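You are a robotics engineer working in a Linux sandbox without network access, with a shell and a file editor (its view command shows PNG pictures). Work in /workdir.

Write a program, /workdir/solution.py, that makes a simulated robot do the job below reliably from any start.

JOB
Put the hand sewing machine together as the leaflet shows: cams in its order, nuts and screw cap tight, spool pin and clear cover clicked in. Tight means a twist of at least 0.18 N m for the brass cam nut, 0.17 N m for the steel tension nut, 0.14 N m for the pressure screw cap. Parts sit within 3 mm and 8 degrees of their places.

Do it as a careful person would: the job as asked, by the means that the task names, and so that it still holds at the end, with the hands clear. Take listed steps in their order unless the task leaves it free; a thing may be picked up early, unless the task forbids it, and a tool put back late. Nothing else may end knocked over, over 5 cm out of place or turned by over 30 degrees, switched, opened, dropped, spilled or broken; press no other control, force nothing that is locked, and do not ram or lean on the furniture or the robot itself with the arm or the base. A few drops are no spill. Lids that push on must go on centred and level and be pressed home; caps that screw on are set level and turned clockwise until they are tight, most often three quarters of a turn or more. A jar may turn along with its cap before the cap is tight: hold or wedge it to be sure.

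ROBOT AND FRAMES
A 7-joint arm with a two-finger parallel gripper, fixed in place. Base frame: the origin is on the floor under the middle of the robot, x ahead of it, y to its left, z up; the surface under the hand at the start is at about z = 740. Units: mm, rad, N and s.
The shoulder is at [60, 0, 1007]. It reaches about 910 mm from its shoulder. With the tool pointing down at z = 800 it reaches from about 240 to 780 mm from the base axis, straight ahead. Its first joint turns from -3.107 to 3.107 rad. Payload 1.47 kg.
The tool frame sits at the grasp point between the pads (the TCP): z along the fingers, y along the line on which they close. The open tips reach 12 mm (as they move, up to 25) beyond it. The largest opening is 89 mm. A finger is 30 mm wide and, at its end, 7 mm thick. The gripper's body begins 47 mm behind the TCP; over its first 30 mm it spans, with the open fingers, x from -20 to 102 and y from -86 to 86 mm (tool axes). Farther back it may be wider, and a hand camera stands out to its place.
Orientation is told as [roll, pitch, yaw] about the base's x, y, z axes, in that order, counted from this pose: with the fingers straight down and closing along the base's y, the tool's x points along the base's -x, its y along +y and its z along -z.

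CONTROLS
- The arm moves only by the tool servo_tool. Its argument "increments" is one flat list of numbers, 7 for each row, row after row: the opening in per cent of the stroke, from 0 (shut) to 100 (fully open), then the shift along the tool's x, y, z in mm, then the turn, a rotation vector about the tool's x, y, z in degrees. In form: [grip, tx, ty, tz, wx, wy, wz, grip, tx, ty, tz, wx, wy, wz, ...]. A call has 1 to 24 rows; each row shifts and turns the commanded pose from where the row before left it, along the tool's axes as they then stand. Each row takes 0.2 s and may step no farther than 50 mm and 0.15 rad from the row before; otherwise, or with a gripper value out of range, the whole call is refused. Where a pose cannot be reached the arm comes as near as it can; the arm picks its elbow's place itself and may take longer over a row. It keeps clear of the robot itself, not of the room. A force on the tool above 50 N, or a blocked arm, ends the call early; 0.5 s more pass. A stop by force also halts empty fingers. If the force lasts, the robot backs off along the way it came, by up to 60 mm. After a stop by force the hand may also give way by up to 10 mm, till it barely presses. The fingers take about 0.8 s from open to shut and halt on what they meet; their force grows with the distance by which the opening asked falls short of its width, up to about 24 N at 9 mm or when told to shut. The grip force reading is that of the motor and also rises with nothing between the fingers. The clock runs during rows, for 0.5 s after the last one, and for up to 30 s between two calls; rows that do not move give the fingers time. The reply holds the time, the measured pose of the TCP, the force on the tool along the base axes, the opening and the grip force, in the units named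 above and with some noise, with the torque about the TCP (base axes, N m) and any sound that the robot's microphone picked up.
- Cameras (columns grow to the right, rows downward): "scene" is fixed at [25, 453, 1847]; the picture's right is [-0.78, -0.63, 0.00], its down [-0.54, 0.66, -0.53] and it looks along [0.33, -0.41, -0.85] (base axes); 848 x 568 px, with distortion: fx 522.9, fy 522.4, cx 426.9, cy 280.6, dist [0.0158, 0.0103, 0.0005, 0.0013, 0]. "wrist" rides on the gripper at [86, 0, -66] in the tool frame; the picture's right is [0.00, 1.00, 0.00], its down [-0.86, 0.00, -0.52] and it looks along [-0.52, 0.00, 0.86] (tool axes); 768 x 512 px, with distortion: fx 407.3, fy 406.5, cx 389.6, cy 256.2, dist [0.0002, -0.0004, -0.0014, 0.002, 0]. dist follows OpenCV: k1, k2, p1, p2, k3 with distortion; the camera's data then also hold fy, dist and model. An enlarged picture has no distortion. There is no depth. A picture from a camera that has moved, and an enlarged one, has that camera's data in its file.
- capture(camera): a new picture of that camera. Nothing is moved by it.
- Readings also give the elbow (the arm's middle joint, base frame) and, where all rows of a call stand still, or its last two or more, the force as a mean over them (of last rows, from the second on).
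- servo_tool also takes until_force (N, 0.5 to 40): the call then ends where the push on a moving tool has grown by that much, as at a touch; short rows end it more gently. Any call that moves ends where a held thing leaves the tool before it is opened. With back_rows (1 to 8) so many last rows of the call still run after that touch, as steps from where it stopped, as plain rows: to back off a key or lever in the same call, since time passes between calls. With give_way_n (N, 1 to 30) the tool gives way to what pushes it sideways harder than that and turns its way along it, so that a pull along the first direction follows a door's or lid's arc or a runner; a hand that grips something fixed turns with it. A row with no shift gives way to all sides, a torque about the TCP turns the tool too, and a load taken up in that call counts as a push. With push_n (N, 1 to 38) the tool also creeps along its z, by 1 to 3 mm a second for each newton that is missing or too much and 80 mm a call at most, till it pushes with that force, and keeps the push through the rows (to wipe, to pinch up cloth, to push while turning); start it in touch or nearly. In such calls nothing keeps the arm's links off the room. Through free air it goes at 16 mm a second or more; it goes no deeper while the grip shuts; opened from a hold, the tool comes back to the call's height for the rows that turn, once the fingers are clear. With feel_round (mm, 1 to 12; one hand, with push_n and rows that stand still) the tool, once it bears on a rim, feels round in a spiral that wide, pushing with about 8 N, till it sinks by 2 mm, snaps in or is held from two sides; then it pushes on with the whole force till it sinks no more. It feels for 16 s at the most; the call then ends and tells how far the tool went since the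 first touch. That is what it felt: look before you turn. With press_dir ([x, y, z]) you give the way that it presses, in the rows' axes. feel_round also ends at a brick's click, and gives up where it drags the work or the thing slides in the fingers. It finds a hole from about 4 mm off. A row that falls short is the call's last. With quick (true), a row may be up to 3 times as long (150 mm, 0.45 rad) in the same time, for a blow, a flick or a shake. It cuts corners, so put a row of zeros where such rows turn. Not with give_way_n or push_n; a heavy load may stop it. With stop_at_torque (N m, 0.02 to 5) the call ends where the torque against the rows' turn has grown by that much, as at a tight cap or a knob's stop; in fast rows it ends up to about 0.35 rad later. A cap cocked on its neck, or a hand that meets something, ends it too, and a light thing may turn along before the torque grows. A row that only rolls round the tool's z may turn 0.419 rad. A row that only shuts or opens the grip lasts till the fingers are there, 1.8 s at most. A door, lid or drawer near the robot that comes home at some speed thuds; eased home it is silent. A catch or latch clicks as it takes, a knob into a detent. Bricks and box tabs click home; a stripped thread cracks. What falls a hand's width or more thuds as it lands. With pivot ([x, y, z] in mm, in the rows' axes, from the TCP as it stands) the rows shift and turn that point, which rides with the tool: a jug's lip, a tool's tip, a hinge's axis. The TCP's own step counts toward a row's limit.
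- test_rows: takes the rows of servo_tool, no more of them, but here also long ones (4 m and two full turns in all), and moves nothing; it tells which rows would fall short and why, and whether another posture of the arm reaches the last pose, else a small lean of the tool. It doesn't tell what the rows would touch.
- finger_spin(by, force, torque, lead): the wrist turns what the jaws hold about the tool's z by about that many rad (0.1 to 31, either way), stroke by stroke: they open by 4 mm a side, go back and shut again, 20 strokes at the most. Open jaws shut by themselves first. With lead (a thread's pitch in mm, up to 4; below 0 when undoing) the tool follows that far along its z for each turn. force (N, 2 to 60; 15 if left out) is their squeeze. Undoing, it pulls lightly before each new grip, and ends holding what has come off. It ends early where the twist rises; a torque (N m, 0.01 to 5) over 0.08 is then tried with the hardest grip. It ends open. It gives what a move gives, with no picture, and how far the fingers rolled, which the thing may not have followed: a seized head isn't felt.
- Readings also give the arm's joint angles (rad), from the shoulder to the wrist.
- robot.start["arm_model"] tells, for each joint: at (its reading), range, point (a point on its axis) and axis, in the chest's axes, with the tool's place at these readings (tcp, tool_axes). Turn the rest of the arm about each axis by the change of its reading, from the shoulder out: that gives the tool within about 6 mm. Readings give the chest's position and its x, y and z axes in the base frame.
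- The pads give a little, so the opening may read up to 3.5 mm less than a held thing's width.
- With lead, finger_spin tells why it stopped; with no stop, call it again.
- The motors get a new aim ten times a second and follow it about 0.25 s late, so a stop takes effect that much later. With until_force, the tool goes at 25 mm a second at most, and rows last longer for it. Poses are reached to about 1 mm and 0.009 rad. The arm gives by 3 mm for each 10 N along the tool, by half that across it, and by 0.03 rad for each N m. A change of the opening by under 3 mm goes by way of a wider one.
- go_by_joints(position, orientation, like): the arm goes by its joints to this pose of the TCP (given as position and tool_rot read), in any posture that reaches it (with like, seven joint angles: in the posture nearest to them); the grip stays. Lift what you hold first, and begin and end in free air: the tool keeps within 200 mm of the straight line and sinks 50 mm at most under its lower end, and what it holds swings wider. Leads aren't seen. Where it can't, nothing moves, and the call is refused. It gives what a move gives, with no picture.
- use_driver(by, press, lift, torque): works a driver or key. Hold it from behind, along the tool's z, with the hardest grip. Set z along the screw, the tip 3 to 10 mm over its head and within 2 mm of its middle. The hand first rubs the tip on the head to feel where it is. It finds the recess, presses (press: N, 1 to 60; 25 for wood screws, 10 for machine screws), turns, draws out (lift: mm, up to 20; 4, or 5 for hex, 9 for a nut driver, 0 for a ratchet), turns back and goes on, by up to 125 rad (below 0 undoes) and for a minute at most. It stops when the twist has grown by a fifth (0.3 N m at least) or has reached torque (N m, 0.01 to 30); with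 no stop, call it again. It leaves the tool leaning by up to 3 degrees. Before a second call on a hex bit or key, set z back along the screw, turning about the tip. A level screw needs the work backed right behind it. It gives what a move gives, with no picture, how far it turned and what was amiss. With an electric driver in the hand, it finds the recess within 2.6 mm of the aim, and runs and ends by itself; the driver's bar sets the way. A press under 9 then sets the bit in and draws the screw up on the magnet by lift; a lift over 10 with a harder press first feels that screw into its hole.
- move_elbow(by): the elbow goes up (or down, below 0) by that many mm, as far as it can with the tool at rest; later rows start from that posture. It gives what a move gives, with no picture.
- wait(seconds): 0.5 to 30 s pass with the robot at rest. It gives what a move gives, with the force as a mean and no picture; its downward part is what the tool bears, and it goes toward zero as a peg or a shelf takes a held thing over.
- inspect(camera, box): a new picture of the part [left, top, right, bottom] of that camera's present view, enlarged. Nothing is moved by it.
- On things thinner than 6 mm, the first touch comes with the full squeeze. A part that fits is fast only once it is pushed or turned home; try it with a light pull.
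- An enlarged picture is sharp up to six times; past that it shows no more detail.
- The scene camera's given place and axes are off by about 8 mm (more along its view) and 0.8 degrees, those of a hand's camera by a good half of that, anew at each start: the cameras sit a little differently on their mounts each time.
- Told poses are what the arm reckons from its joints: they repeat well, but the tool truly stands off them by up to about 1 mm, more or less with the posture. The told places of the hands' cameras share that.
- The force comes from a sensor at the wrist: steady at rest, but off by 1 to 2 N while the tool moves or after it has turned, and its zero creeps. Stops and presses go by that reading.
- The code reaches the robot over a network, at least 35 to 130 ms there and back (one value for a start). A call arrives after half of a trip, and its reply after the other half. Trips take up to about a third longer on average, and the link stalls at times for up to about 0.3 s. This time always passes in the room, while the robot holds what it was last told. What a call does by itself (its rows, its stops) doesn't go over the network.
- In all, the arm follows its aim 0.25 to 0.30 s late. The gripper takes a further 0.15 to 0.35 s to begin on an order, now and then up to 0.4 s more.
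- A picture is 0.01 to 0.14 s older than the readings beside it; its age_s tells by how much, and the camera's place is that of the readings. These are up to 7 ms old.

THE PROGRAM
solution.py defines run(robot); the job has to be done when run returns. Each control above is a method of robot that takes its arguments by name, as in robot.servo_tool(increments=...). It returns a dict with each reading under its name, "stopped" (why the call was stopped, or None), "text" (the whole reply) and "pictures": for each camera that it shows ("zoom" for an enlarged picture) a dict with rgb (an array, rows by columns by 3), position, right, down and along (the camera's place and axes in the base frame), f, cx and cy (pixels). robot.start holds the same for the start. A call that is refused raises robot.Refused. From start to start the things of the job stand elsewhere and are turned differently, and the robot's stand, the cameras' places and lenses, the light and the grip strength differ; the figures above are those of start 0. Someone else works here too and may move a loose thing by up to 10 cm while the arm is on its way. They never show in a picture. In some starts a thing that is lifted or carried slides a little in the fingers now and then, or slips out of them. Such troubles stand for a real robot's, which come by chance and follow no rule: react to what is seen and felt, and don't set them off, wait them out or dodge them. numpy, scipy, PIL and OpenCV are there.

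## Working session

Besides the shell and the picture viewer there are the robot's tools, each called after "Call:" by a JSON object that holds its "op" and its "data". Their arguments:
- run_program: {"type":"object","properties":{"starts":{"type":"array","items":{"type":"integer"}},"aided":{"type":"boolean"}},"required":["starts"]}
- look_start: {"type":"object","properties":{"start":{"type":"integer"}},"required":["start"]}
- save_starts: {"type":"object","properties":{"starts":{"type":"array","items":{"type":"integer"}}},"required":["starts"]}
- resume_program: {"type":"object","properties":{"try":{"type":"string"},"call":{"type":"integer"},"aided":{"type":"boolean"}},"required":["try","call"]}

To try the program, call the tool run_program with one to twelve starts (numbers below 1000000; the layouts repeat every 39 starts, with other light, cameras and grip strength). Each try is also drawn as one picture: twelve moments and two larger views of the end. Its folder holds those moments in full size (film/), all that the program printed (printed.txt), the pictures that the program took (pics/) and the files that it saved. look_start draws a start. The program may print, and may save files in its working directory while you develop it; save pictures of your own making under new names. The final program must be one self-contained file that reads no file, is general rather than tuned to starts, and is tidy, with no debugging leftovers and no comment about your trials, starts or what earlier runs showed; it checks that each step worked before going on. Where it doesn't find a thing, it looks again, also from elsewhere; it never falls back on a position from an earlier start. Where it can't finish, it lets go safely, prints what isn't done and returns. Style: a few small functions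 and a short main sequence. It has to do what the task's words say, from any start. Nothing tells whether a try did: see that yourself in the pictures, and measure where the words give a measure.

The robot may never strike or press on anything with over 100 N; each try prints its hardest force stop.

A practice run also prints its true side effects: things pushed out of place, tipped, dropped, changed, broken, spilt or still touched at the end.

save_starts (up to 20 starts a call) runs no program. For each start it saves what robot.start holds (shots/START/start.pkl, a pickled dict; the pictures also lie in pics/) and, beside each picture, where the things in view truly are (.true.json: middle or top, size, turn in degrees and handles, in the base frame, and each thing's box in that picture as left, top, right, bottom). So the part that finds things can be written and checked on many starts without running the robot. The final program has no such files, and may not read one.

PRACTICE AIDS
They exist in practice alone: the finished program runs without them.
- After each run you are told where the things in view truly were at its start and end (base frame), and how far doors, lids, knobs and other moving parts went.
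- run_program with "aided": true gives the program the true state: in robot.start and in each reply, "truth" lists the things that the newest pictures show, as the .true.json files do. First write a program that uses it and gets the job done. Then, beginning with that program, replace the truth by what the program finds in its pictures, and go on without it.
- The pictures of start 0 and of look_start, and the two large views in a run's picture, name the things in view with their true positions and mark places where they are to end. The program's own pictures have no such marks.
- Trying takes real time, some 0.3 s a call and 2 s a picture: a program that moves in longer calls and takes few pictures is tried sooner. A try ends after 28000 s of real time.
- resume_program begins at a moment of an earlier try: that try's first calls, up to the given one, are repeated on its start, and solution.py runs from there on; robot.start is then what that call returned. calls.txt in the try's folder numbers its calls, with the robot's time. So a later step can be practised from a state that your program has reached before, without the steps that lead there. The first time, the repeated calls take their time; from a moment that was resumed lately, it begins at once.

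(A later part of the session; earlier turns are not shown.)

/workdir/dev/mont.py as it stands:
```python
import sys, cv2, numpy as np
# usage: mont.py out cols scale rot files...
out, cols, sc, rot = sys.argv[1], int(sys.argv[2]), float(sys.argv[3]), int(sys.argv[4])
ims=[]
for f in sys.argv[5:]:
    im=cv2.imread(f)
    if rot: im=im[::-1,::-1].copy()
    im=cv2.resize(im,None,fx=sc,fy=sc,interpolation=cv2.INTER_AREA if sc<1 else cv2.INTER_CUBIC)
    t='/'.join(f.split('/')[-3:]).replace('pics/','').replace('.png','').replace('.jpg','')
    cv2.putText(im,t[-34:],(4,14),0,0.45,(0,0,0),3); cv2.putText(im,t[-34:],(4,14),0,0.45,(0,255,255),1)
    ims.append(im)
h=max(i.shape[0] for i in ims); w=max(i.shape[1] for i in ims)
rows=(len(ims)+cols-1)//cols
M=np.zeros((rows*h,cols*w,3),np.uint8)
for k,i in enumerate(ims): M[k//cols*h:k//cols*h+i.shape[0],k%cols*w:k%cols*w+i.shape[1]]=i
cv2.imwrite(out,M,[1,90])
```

View /workdir/v/a.jpg

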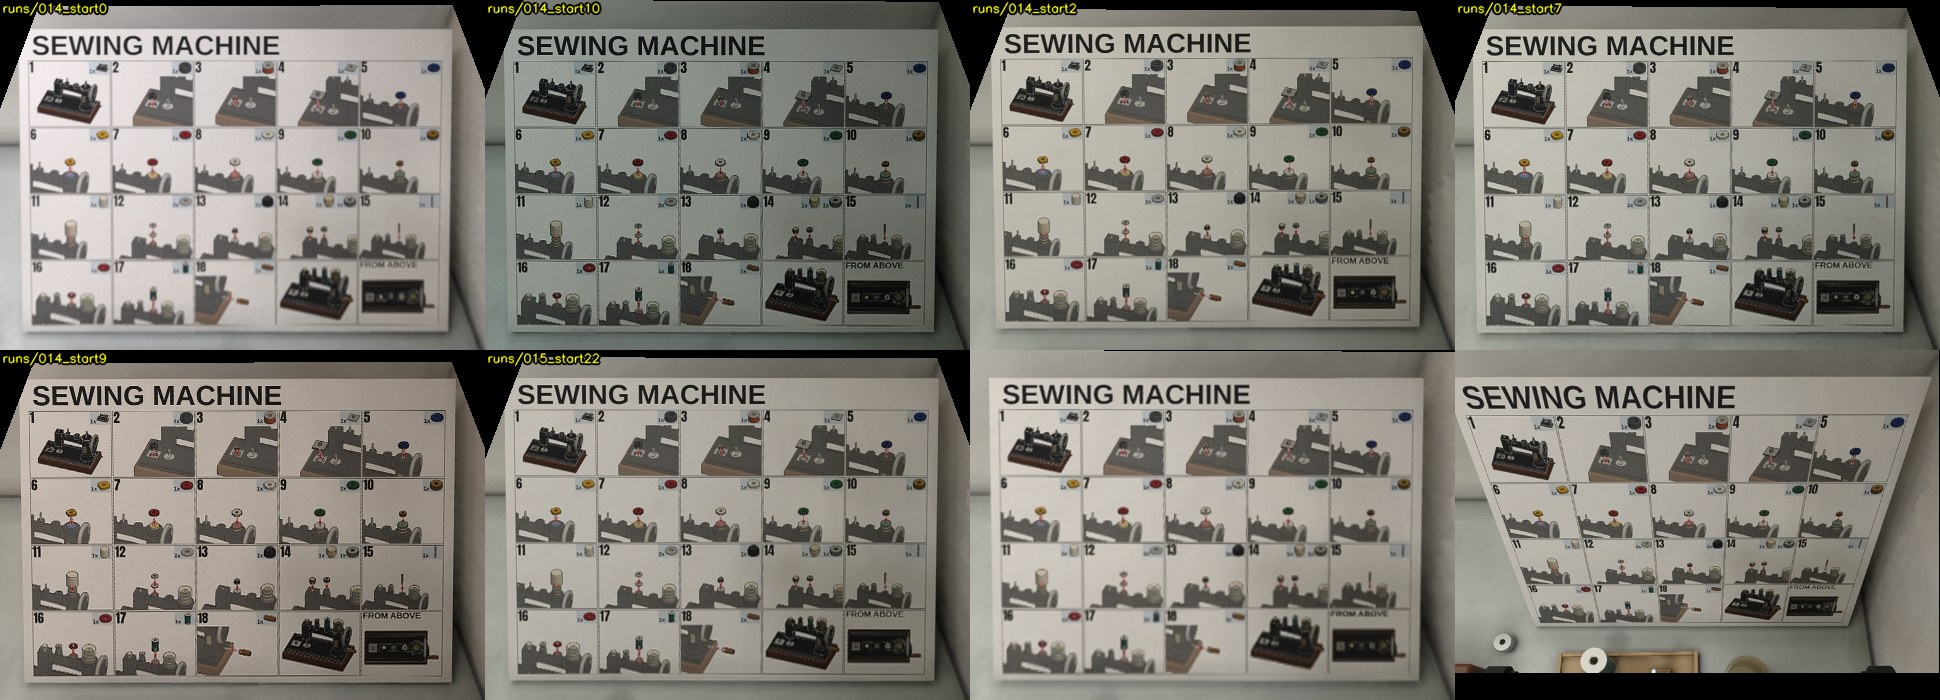

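```bash
cd /workdir; cut -c1-330 runs/011_start0/printed.txt | grep -n -A14 -E "^(snut|cap|pin|handle|cover)" | cut -c1-420 | head -90; echo; cut -c1-700 runs/012_start0/printed.txt | head -40
```

```text
1:snut
2- down t 133.3 d [ 0.3  0.5 -0.3] F [-0.2, 0.0, -0.1] T [-0.01, -0.04, 0.01] w 34.8 0.0 | 
3- shut t 134.8 d [ 0.3  0.4 -0.1] F [0.0, 0.0, 0.5] T [-0.02, 0.0, 0.0] w 24.1 23.4 | 
4- lifted t 137.9 d [ -0.7   1.3 210.8] F [-0.5, 0.4, -0.2] T [-0.06, -0.08, 0.0] w 24.1 23.8 | out of reach, approached as far as the arm can: row 5 (row 5: the arm is stretched; short by 41.0 mm and 0.0 rad)
5- lower t 144.8 d [ 0.4 -0.3  0.2] F [-0.3, -0.7, 0.4] T [0.06, -0.04, 0.02] w 24.1 23.8 | stopped in row 6: touch
6- open t 146.6 d [ 0.4 -0.2  0.2] F [0.3, -0.3, -0.2] T [0.05, 0.03, 0.01] w 30.0 0.0 | 
7- down t 156.8 d [-0.3 -0.4 -0.3] F [-0.2, 0.3, 0.1] T [-0.04, -0.04, 0.0] w 34.8 0.1 | 
8- shut t 158.6 d [-0.3 -0.2 -0.1] F [0.0, 0.0, -0.1] T [0.0, -0.02, 0.0] w 24.4 23.7 | 
9- lifted t 161.8 d [  0.1   0.2 341.9] F [0.1, -0.5, -0.3] T [0.08, 0.01, 0.0] w 24.4 23.7 | 
10- over0 t 166.1 d [-0.5 -0.1 17.4] F [0.4, -0.5, -0.1] T [0.09, 0.06, 0.0] w 24.4 23.7 | 
11- lower t 168.3 d [0.  0.  7.2] F [0.1, 0.5, 0.1] T [-0.07, 0.0, 0.01] w 24.1 23.7 | stopped in row 7: touch
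12- feel t 175.8 d [0.9 0.  6.6] F [-0.2, -0.2, 0.2] T [-0.11, 0.04, 0.01] w 23.7 23.5 | the tool went since the first touch: [0.7, 0.2, -0.5] / stopped in row 3: it sank and bears again, or is held from two sides; the commanded pose is now the measured one
13-  roll 2.68 t 178.6 d [-1.5 -0.5  6.4] F [-10.8, 1.9, -1.1] T [-0.42, -0.55, 0.02] w 23.7 23.7 | 
14-  roll 5.44 t 190.5 d [ 0.  -0.2  6.8] F [3.3, -3.2, 2.8] T [0.39, 0.51, -0.01] w 23.7 23.7 | stopped in row 11: the torque grew by the amount asked; the commanded pose is now the measured one
15-   5.478 0.02 ;   5.520 0.03 ;   5.556 0.03 ;   5.598 0.03 ;   5.640 0.03 ;   5.675 0.02 ;   5.715 0.03 ;   5.759 0.03 ;   5.794 0.02 ;   5.832 0.02 ;   5.872 0.03 ;   5.911 0.03 ;   5.953 0.02 ;   5.993 0.03 ;
--
17:cap
18- down t 217.5 d [0.6 0.1 0.1] F [0.5, -0.1, 0.1] T [0.01, 0.07, 0.0] w 34.8 0.1 | 
19- shut t 219.2 d [0.5 0.1 0.2] F [0.2, -0.1, 0.1] T [0.02, 0.03, 0.0] w 24.4 24.2 | 
20- lifted t 222.3 d [ -0.1  -0.5 334.4] F [0.2, -0.2, -1.0] T [0.03, 0.03, -0.02] w 24.4 24.1 | 
21- over1 t 229.5 d [-0.9 -0.1 16.5] F [-1.3, 1.3, -1.2] T [-0.19, -0.19, 0.0] w 24.4 23.5 | 
22- lower t 231.4 d [-0.1 -0.6 10.2] F [-0.3, -0.8, 0.0] T [0.17, 0.04, 0.0] w 24.4 24.1 | stopped in row 6: touch
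23- feel t 233.8 d [-0.9 -0.4  3.7] F [-0.5, -0.3, 0.3] T [0.08, 0.0, 0.01] w 24.1 24.1 | the tool went since the first touch: [-0.6, 0.3, -6.2] / stopped in row 3: it sank and bears again, or is held from two sides; the commanded pose is now the measured one
24-  roll 4.13 t 238.4 d [-1.  -1.1  3.2] F [-4.3, -0.8, -3.7] T [-0.22, -0.42, 0.01] w 24.1 24.3 | 
25-  roll 5.53 t 247.8 d [-0.8 -0.6  3.4] F [3.5, -1.1, 1.8] T [0.18, 0.51, -0.01] w 24.4 23.2 | stopped in row 7: the torque grew by the amount asked; the commanded pose is now the measured one
26-   5.564 0.03 ;   5.606 0.03 ;   5.641 0.02 ;   5.678 0.03 ;   5.719 0.03 ;   5.761 0.03 ;   5.796 0.02 ;   5.838 0.03 ;   5.876 0.03 ;   5.918 0.03 ;   5.960 0.03 ;   5.999 0.03 ;   6.032 0.03 ;   6.074 0.03 ;
27- open t 261.5 d [-0.8 -0.7  3.3] F [4.4, -2.2, 2.7] T [0.33, 0.64, 0.01] w 30.7 0.0 | 
28:pin
29- down t 275.8 d [-0.5 -0.1  1.1] F [-0.1, -0.1, 0.1] T [0.01, -0.01, -0.01] w 17.8 0.1 | 
30- shut t 277.5 d [-0.6 -0.1  1. ] F [0.1, 0.2, 0.0] T [-0.03, 0.01, 0.0] w 7.8 24.2 | 
31- lifted t 280.0 d [-1.5  0.8 72.3] F [0.3, -0.1, -0.3] T [0.01, 0.04, 0.0] w 7.8 24.3 | out of reach, approached as far as the arm can: row 2 (row 2: the arm is stretched; short by 42.0 mm and 0.0 rad)
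32- over1 t 288.4 d [ 0.1  0.1 24.4] F [0.4, 2.0, 3.9] T [-0.29, -0.18, 0.06] w 7.8 23.6 | 
33- lower t 291.6 d [-0.1 -0.8  6.2] F [-0.2, -0.2, -0.6] T [0.03, -0.04, 0.0] w 7.8 24.0 | stopped in row 12: touch
34- feel t 296.4 d [ -1.3  -2.2 -37.9] F [-1.2, 0.8, 1.0] T [0.0, -0.11, 0.02] w 7.8 24.0 | the tool went since the first touch: [-1.3, -0.9, -42.2] / stopped in row 3: it sank and bears again, or is held from two sides; the commanded pose is now the measured one
35- open t 298.7 d [ -1.   -2.1 -37.6] F [-1.2, -1.2, 2.3] T [0.03, 0.05, 0.03] w 14.4 0.4 | 
36-felt
37- down t 310.7 d [ 0.3 -0.6  0.3] F [-0.1, 0.0, 0.2] T [0.01, -0.01, 0.01] w 43.3 0.0 | 
38- shut t 312.3 d [ 0.3 -0.5  0.3] F [0.1, 0.1, 0.1] T [-0.01, 0.01, 0.01] w 32.9 24.2 | 
39- lifted t 315.6 d [ -1.3   0.  333. ] F [0.1, -0.5, 0.3] T [0.06, 0.02, 0.0] w 32.9 23.6 | 
40- over1 t 321.7 d [ 0.5  0.  69.7] F [-1.7, 0.4, -1.2] T [-0.07, -0.24, 0.0] w 32.9 23.9 | 
41- lower t 326.3 d [1.1 0.1 7.8] F [0.2, -0.1, 0.8] T [-0.04, 0.06, 0.0] w 32.9 23.8 | stopped in row 18: touch
42- open t 327.9 d [0.1 0.  7.4] F [0.2, 0.3, -0.1] T [-0.05, 0.02, 0.0] w 38.9 0.1 | 
--
50:handle
51- down t 377.9 d [ 0.2  0.  -0.6] F [-0.2, 0.0, -0.5] T [0.01, -0.02, 0.0] w 32.6 0.1 | 
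52- shut t 379.6 d [ 0.3 -0.1 -0.3] F [0.2, -0.3, -0.1] T [0.04, 0.0, 0.0] w 21.8 23.5 | 
53- lifted t 382.9 d [ -1.8   0.8 329. ] F [-0.5, -0.2, -0.1] T [0.03, -0.08, 0.0] w 21.8 24.0 | 
54- over t 386.0 d [ -0.  -57.5   0.1] F [-0.8, -0.1, -0.7] T [0.01, -0.11, 0.01] w 21.8 24.2 | 
55- slide t 391.2 d [-0.5  1.4 -0.4] F [-1.7, -3.2, -0.7] T [-0.1, 0.01, 0.03] w 21.8 23.8 | 
56- open t 393.1 d [-0.3  3.  -0.2] F [0.6, -0.2, -0.3] T [0.04, 0.1, 0.0] w 28.1 0.1 | 
57-{'servo_tool': [140.0, 231.0, 333.3], 'servo_tool_c': [21.0, 112.6, 63.7], 'inspect': [14.0, 18.8, 0.0], 'capture': [1.0, 1.0, 0.0]} 363.63338589668274

pin
 down t 132.6 d [ 0.2 -0.6 -0.2] F [0.0, 0.0, -0.1] T [0.0, 0.0, 0.01] w 18.1 0.0 | 
 shut t 134.3 d [ 0.6 -0.4  0. ] F [-0.3, 0.0, -0.2] T [-0.01, -0.04, 0.01] w 7.8 23.6 | 
 lifted t 137.4 d [  0.4  -0.5 287.4] F [-0.3, -0.3, -0.1] T [0.05, -0.04, 0.01] w 7.8 24.4 | 
 over1 t 143.4 d [-0.2  0.3 24.4] F [0.2, -0.4, -0.3] T [0.06, 0.02, 0.02] w 7.8 24.0 | 
 lower t 145.6 d [ 0.3 -0.1 15.6] F [0.2, -0.4, 0.8] T [0.05, 0.06, 0.02] w 7.8 23.7 | stopped in row 7: touch
 feel t 150.3 d [-0.5 -1.9  3.6] F [0.3, 0.4, 1.4] T [-0.01, 0.01, 0.0] w 7.8 23.9 | the tool went since the first touch: [-1.3, -1.7, -11.8] / heard: snap / stopped in row 3: it sank and bears again, or is held from two sides; the commanded pose is now the measured one
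 open t 151.8 d [-0.1 -2.   3.6] F [0.1, 0.0, 0.3] T [0.0, 0.04, 0.0] w 13.7 0.0 | 
felt
 down t 163.9 d [-1.1 -0.6 -0.2] F [-0.7, 0.2, -0.5] T [-0.03, -0.1, 0.0] w 42.9 0.0 | 
 shut t 166.0 d [-1.  -0.5 -0. ] F [-0.1, 0.1, -0.1] T [-0.01, -0.03, 0.0] w 32.9 23.6 | 
 lifted t 169.3 d [ -0.4   0.5 332. ] F [-0.4, 0.0, -0.1] T [0.0, -0.07, 0.0] w 32.9 24.3 | 
 over1 t 176.4 d [-0.3 -0.  77.8] F [-1.9, 1.1, -1.3] T [-0.17, -0.28, 0.0] w 32.9 23.8 | 
 lower t 181.6 d [-0.3 -0.3  2.1] F [0.2, -0.8, 0.5] T [0.12, 0.04, 0.0] w 32.9 23.9 | stopped in row 20: touch
 open t 183.2 d [-0.3 -0.3  2.1] F [0.0, -0.7, -0.3] T [0.11, 0.0, 0.0] w 38.9 0.1 | 
spool
 down t 198.2 d [-0.2  0.3 -0.1] F [-0.1, -0.6, 0.2] T [0.09, 0.0, 0.0] w 40.0 0.1 | 
 shut t 199.8 d [0.  0.  0.2] F [-0.3, -0.1, 0.4] T [0.03, -0.05, 0.0] w 29.2 23.3 | 
 lifted t 203.0 d [ -1.3   0.4 314. ] F [0.0, -0.1, -0.9] T [0.01, -0.01, -0.01] w 29.2 24.2 | 
 over1 t 213.1 d [ 0.5 -0.  72.7] F [0.0, -0.4, -0.3] T [0.05, -0.01, 0.0] w 29.2 23.9 | 
 lower t 217.7 d [ 0.6 -0.2 -0.1] F [-0.9, 0.2, 2.9] T [0.0, 0.11, 0.01] w 29.2 24.1 | 
 open t 219.6 d [ 0.4 -0.3 -2.1] F [-0.2, 0.3, 0.2] T [-0.04, -0.03, 0.0] w 36.3 0.1 | 
cap
 down t 231.5 d [-0.2  0.3 -0.1] F [0.2, -0.2, 0.7] T [0.03, 0.04, 0.0] w 34.4 0.2 | 
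 shut t 233.0 d [-0.3  0.3  0. ] F [0.4, -0.2, 0.6] T [0.03, 0.07, 0.0] w 24.4 24.1 | 
 lifted t 236.9 d [  0.   -1.2 334.6] F [0.2, 0.1, 0.0] T [-0.01, 0.04, 0.0] w 24.4 23.8 | 
 over1 t 243.4 d [ 0.1  0.2 17.6] F [0.5, -0.3, 0.5] T [0.05, 0.07, 0.01] w 24.4 24.6 | 
 lower t 245.4 d [-0.1 -0.3  9.8] F [-0.1, 0.0, -0.4] T [-0.03, -0.01, 0.0] w 24.1 23.4 | stopped in row 6: touch
 feel t 251.7 d [-0.4 -1.   3.7] F [0.8, -0.1, 0.4] T [-0.06, 0.03, 0.02] w 24.1 23.7 | the tool went since the first touch: [-0.4, -0.1, -0.1] / stopped in row 3: it sank and bears again, or is held from two sides; the commanded pose is now the measured one
 spin t 316.8 d [-1.2 -0.9 -0.2] F [-4.1, 2.5, -3.2] T [-0.39, -0.61, -0.01] w 35.9 0.0 | fingers rolled: 18.326 / strokes: 7
 spin t 340.7 d [-1.2 -1.  -0.3] F [-0.6, 0.2, -0.7] T [-0.04, -0.09, 0.0] w 37.4 0.1 | fingers rolled: 0.838 / strokes: 2 / stopped: the twist at the wrist rose to the torque asked for
[0.084, -0.18, -0.07, 2.142, -0.023, 1.168, -0.618]
 shut t 341.7 d [-1.  -1.1 -0.2] F [-0.3, 0.4, -0.6] T [-0.07, -0.11, 0.01] w 24.1 23.5 | 
   0.033 0.34 24.1 False;   0.086 0.3 24.4 False;   0.140 0.26 24.8 False;   0.183 0.21 24.8 False;   0.238 0.22 24.8 False;   0.290 0.15 24.8 False;   0.334 0.16 24.8 False;   0.391 0.12 24.8 False;   0.440 0.09 24.4 False;   0.489 0.05 24.4 False;   0.539 0.04 24.1 False;   0.580 0.21 23.7 False;   0.627 0.36 24.1 False;   0.677 0.32 24.4 False;   0.728 0.28 24.4 False;   0.775 0.26 24.8 False;   0.831 0.22 24.8 False;   0.878 0.2 24.8 False;   0.927 0.18 24.8 False;   0.983 0.11 24.8 False;   1.028 0.09 24.8 False;   1.084 0.07 24.4 False;   1.133 0.01 24.4 False;   1.175 0.14 24.1 False;   1.225 0.29 24.1 False;
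 open t 365.1 d [-1.3 -0.5 -0.4] F [-0.1, 0.4, -0.9] T [-0.07, -0.02, 0.0] w 30.0 0.1 | 
{'servo_tool': [89.0, 186.7, 247.0], 'servo_tool_c': [10.0, 60.1, 32.5], 'capture': [1.0, 1.4, 0.0], 'inspect': [10.0, 15.4, 0.0], 'finger_spin': [2.0, 217.6, 89.0]} 481.28528594970703
```

```bash
cd /workdir; python3 dev/mont.py v/a.jpg 6 0.4 0 $(for s in 13 21 24 27; do ls runs/016_start$s/pics/*_zoom.png | sed -n 2,4p; done) $(ls runs/011_start0/pics/*_zoom.png | head -18); cat dev/exp1.py | head -60
```

```text
O=np.array([485.636,-66.155,740]); A=rz(-1.5706); MY=-1.5706
W=lambda *q: O+A@np.array(q,float)
def tip(w): return -29.8+np.sqrt(55**2-(w/2-8.5)**2)
def pct(w): return float(np.clip(w/0.888,0,100))
def brief(a,tag):
    r=a.last; t=[l for l in r['text'].split('\n')[8:] if not l.startswith(('chest','joint','elbow','stops so'))]
    print(tag,'t',r['time_s'],'d',(a.pos-a.goal).round(1),'F',r['wrist_force'],'T',r['wrist_torque'],'w',r['gripper_width'],r['grip_force'],'|',' / '.join(t)[:330].replace('the force on the tool changed by as much as was asked; the commanded pose now lies on the row\'s line, as far along as the tool got','touch'))
def pick(a,xy,zfoot,w,ztip,h,lean=0,xa=0,gap=10,tall=0):
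    """ztip: height of the pad's lower edge over the foot on the part's axis"""
    R=orient(h,lean); foot=np.array([*xy,zfoot],float)
    p=foot+[0,0,ztip]-R@[xa,0,tip(w)]
    a.goal=p
    a.move([a.p[0],a.p[1],1110]); a.move([p[0],p[1],1110],h,lean,grip=pct(w+gap))
    a.move(p+[0,0,70]); a.move(p+[0,0,10+tall],step=20); a.settle(p+[0,0,10+tall],0.4); a.move(p,step=4,until_force=5); brief(a,' down')
    a.move(grip=0,hold=1); brief(a,' shut')
    a.off=a.rot.T@(foot-a.pos)
    a.move(a.p+[0,0,30],step=15); a.move([a.p[0],a.p[1],1110]); brief(a,' lifted')
    a.w=w
def over(a,foot,h,lean,dz):
    R=orient(h,lean); a.goal=foot-R@a.off
    a.move([a.goal[0],a.goal[1],1110],h,lean); a.move(a.goal+[0,0,dz+15]); a.move(a.goal+[0,0,dz],step=8); n=a.settle(a.goal+[0,0,dz]); brief(a,f' over{n}')
    a.robot.inspect(camera='wrist',box=[234,250,534,450])
def lower(a,dz,f=4,step=2):
    a.move(a.goal+[0,0,dz],step=step,until_force=f); brief(a,' lower')
def feel(a,push=8,r=3):
    kw={}
    if abs(a.lean)>.01: kw['press_dir']=[float(v) for v in a.R.T@[0,0,-1]]
    a.take(a.robot.servo_tool(increments=[a.grip,0,0,0,0,0,0]*3,push_n=push,feel_round=r,**kw)); a.sync(); brief(a,' feel')
def release(a,extra=6):
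    a.move(grip=pct(a.w+extra),hold=3); brief(a,' open')
    a.move(a.p+[0,0,20],step=10); a.move(a.p+[0,0,60])
    a.robot.inspect(camera='wrist',box=[234,130,534,330])
```

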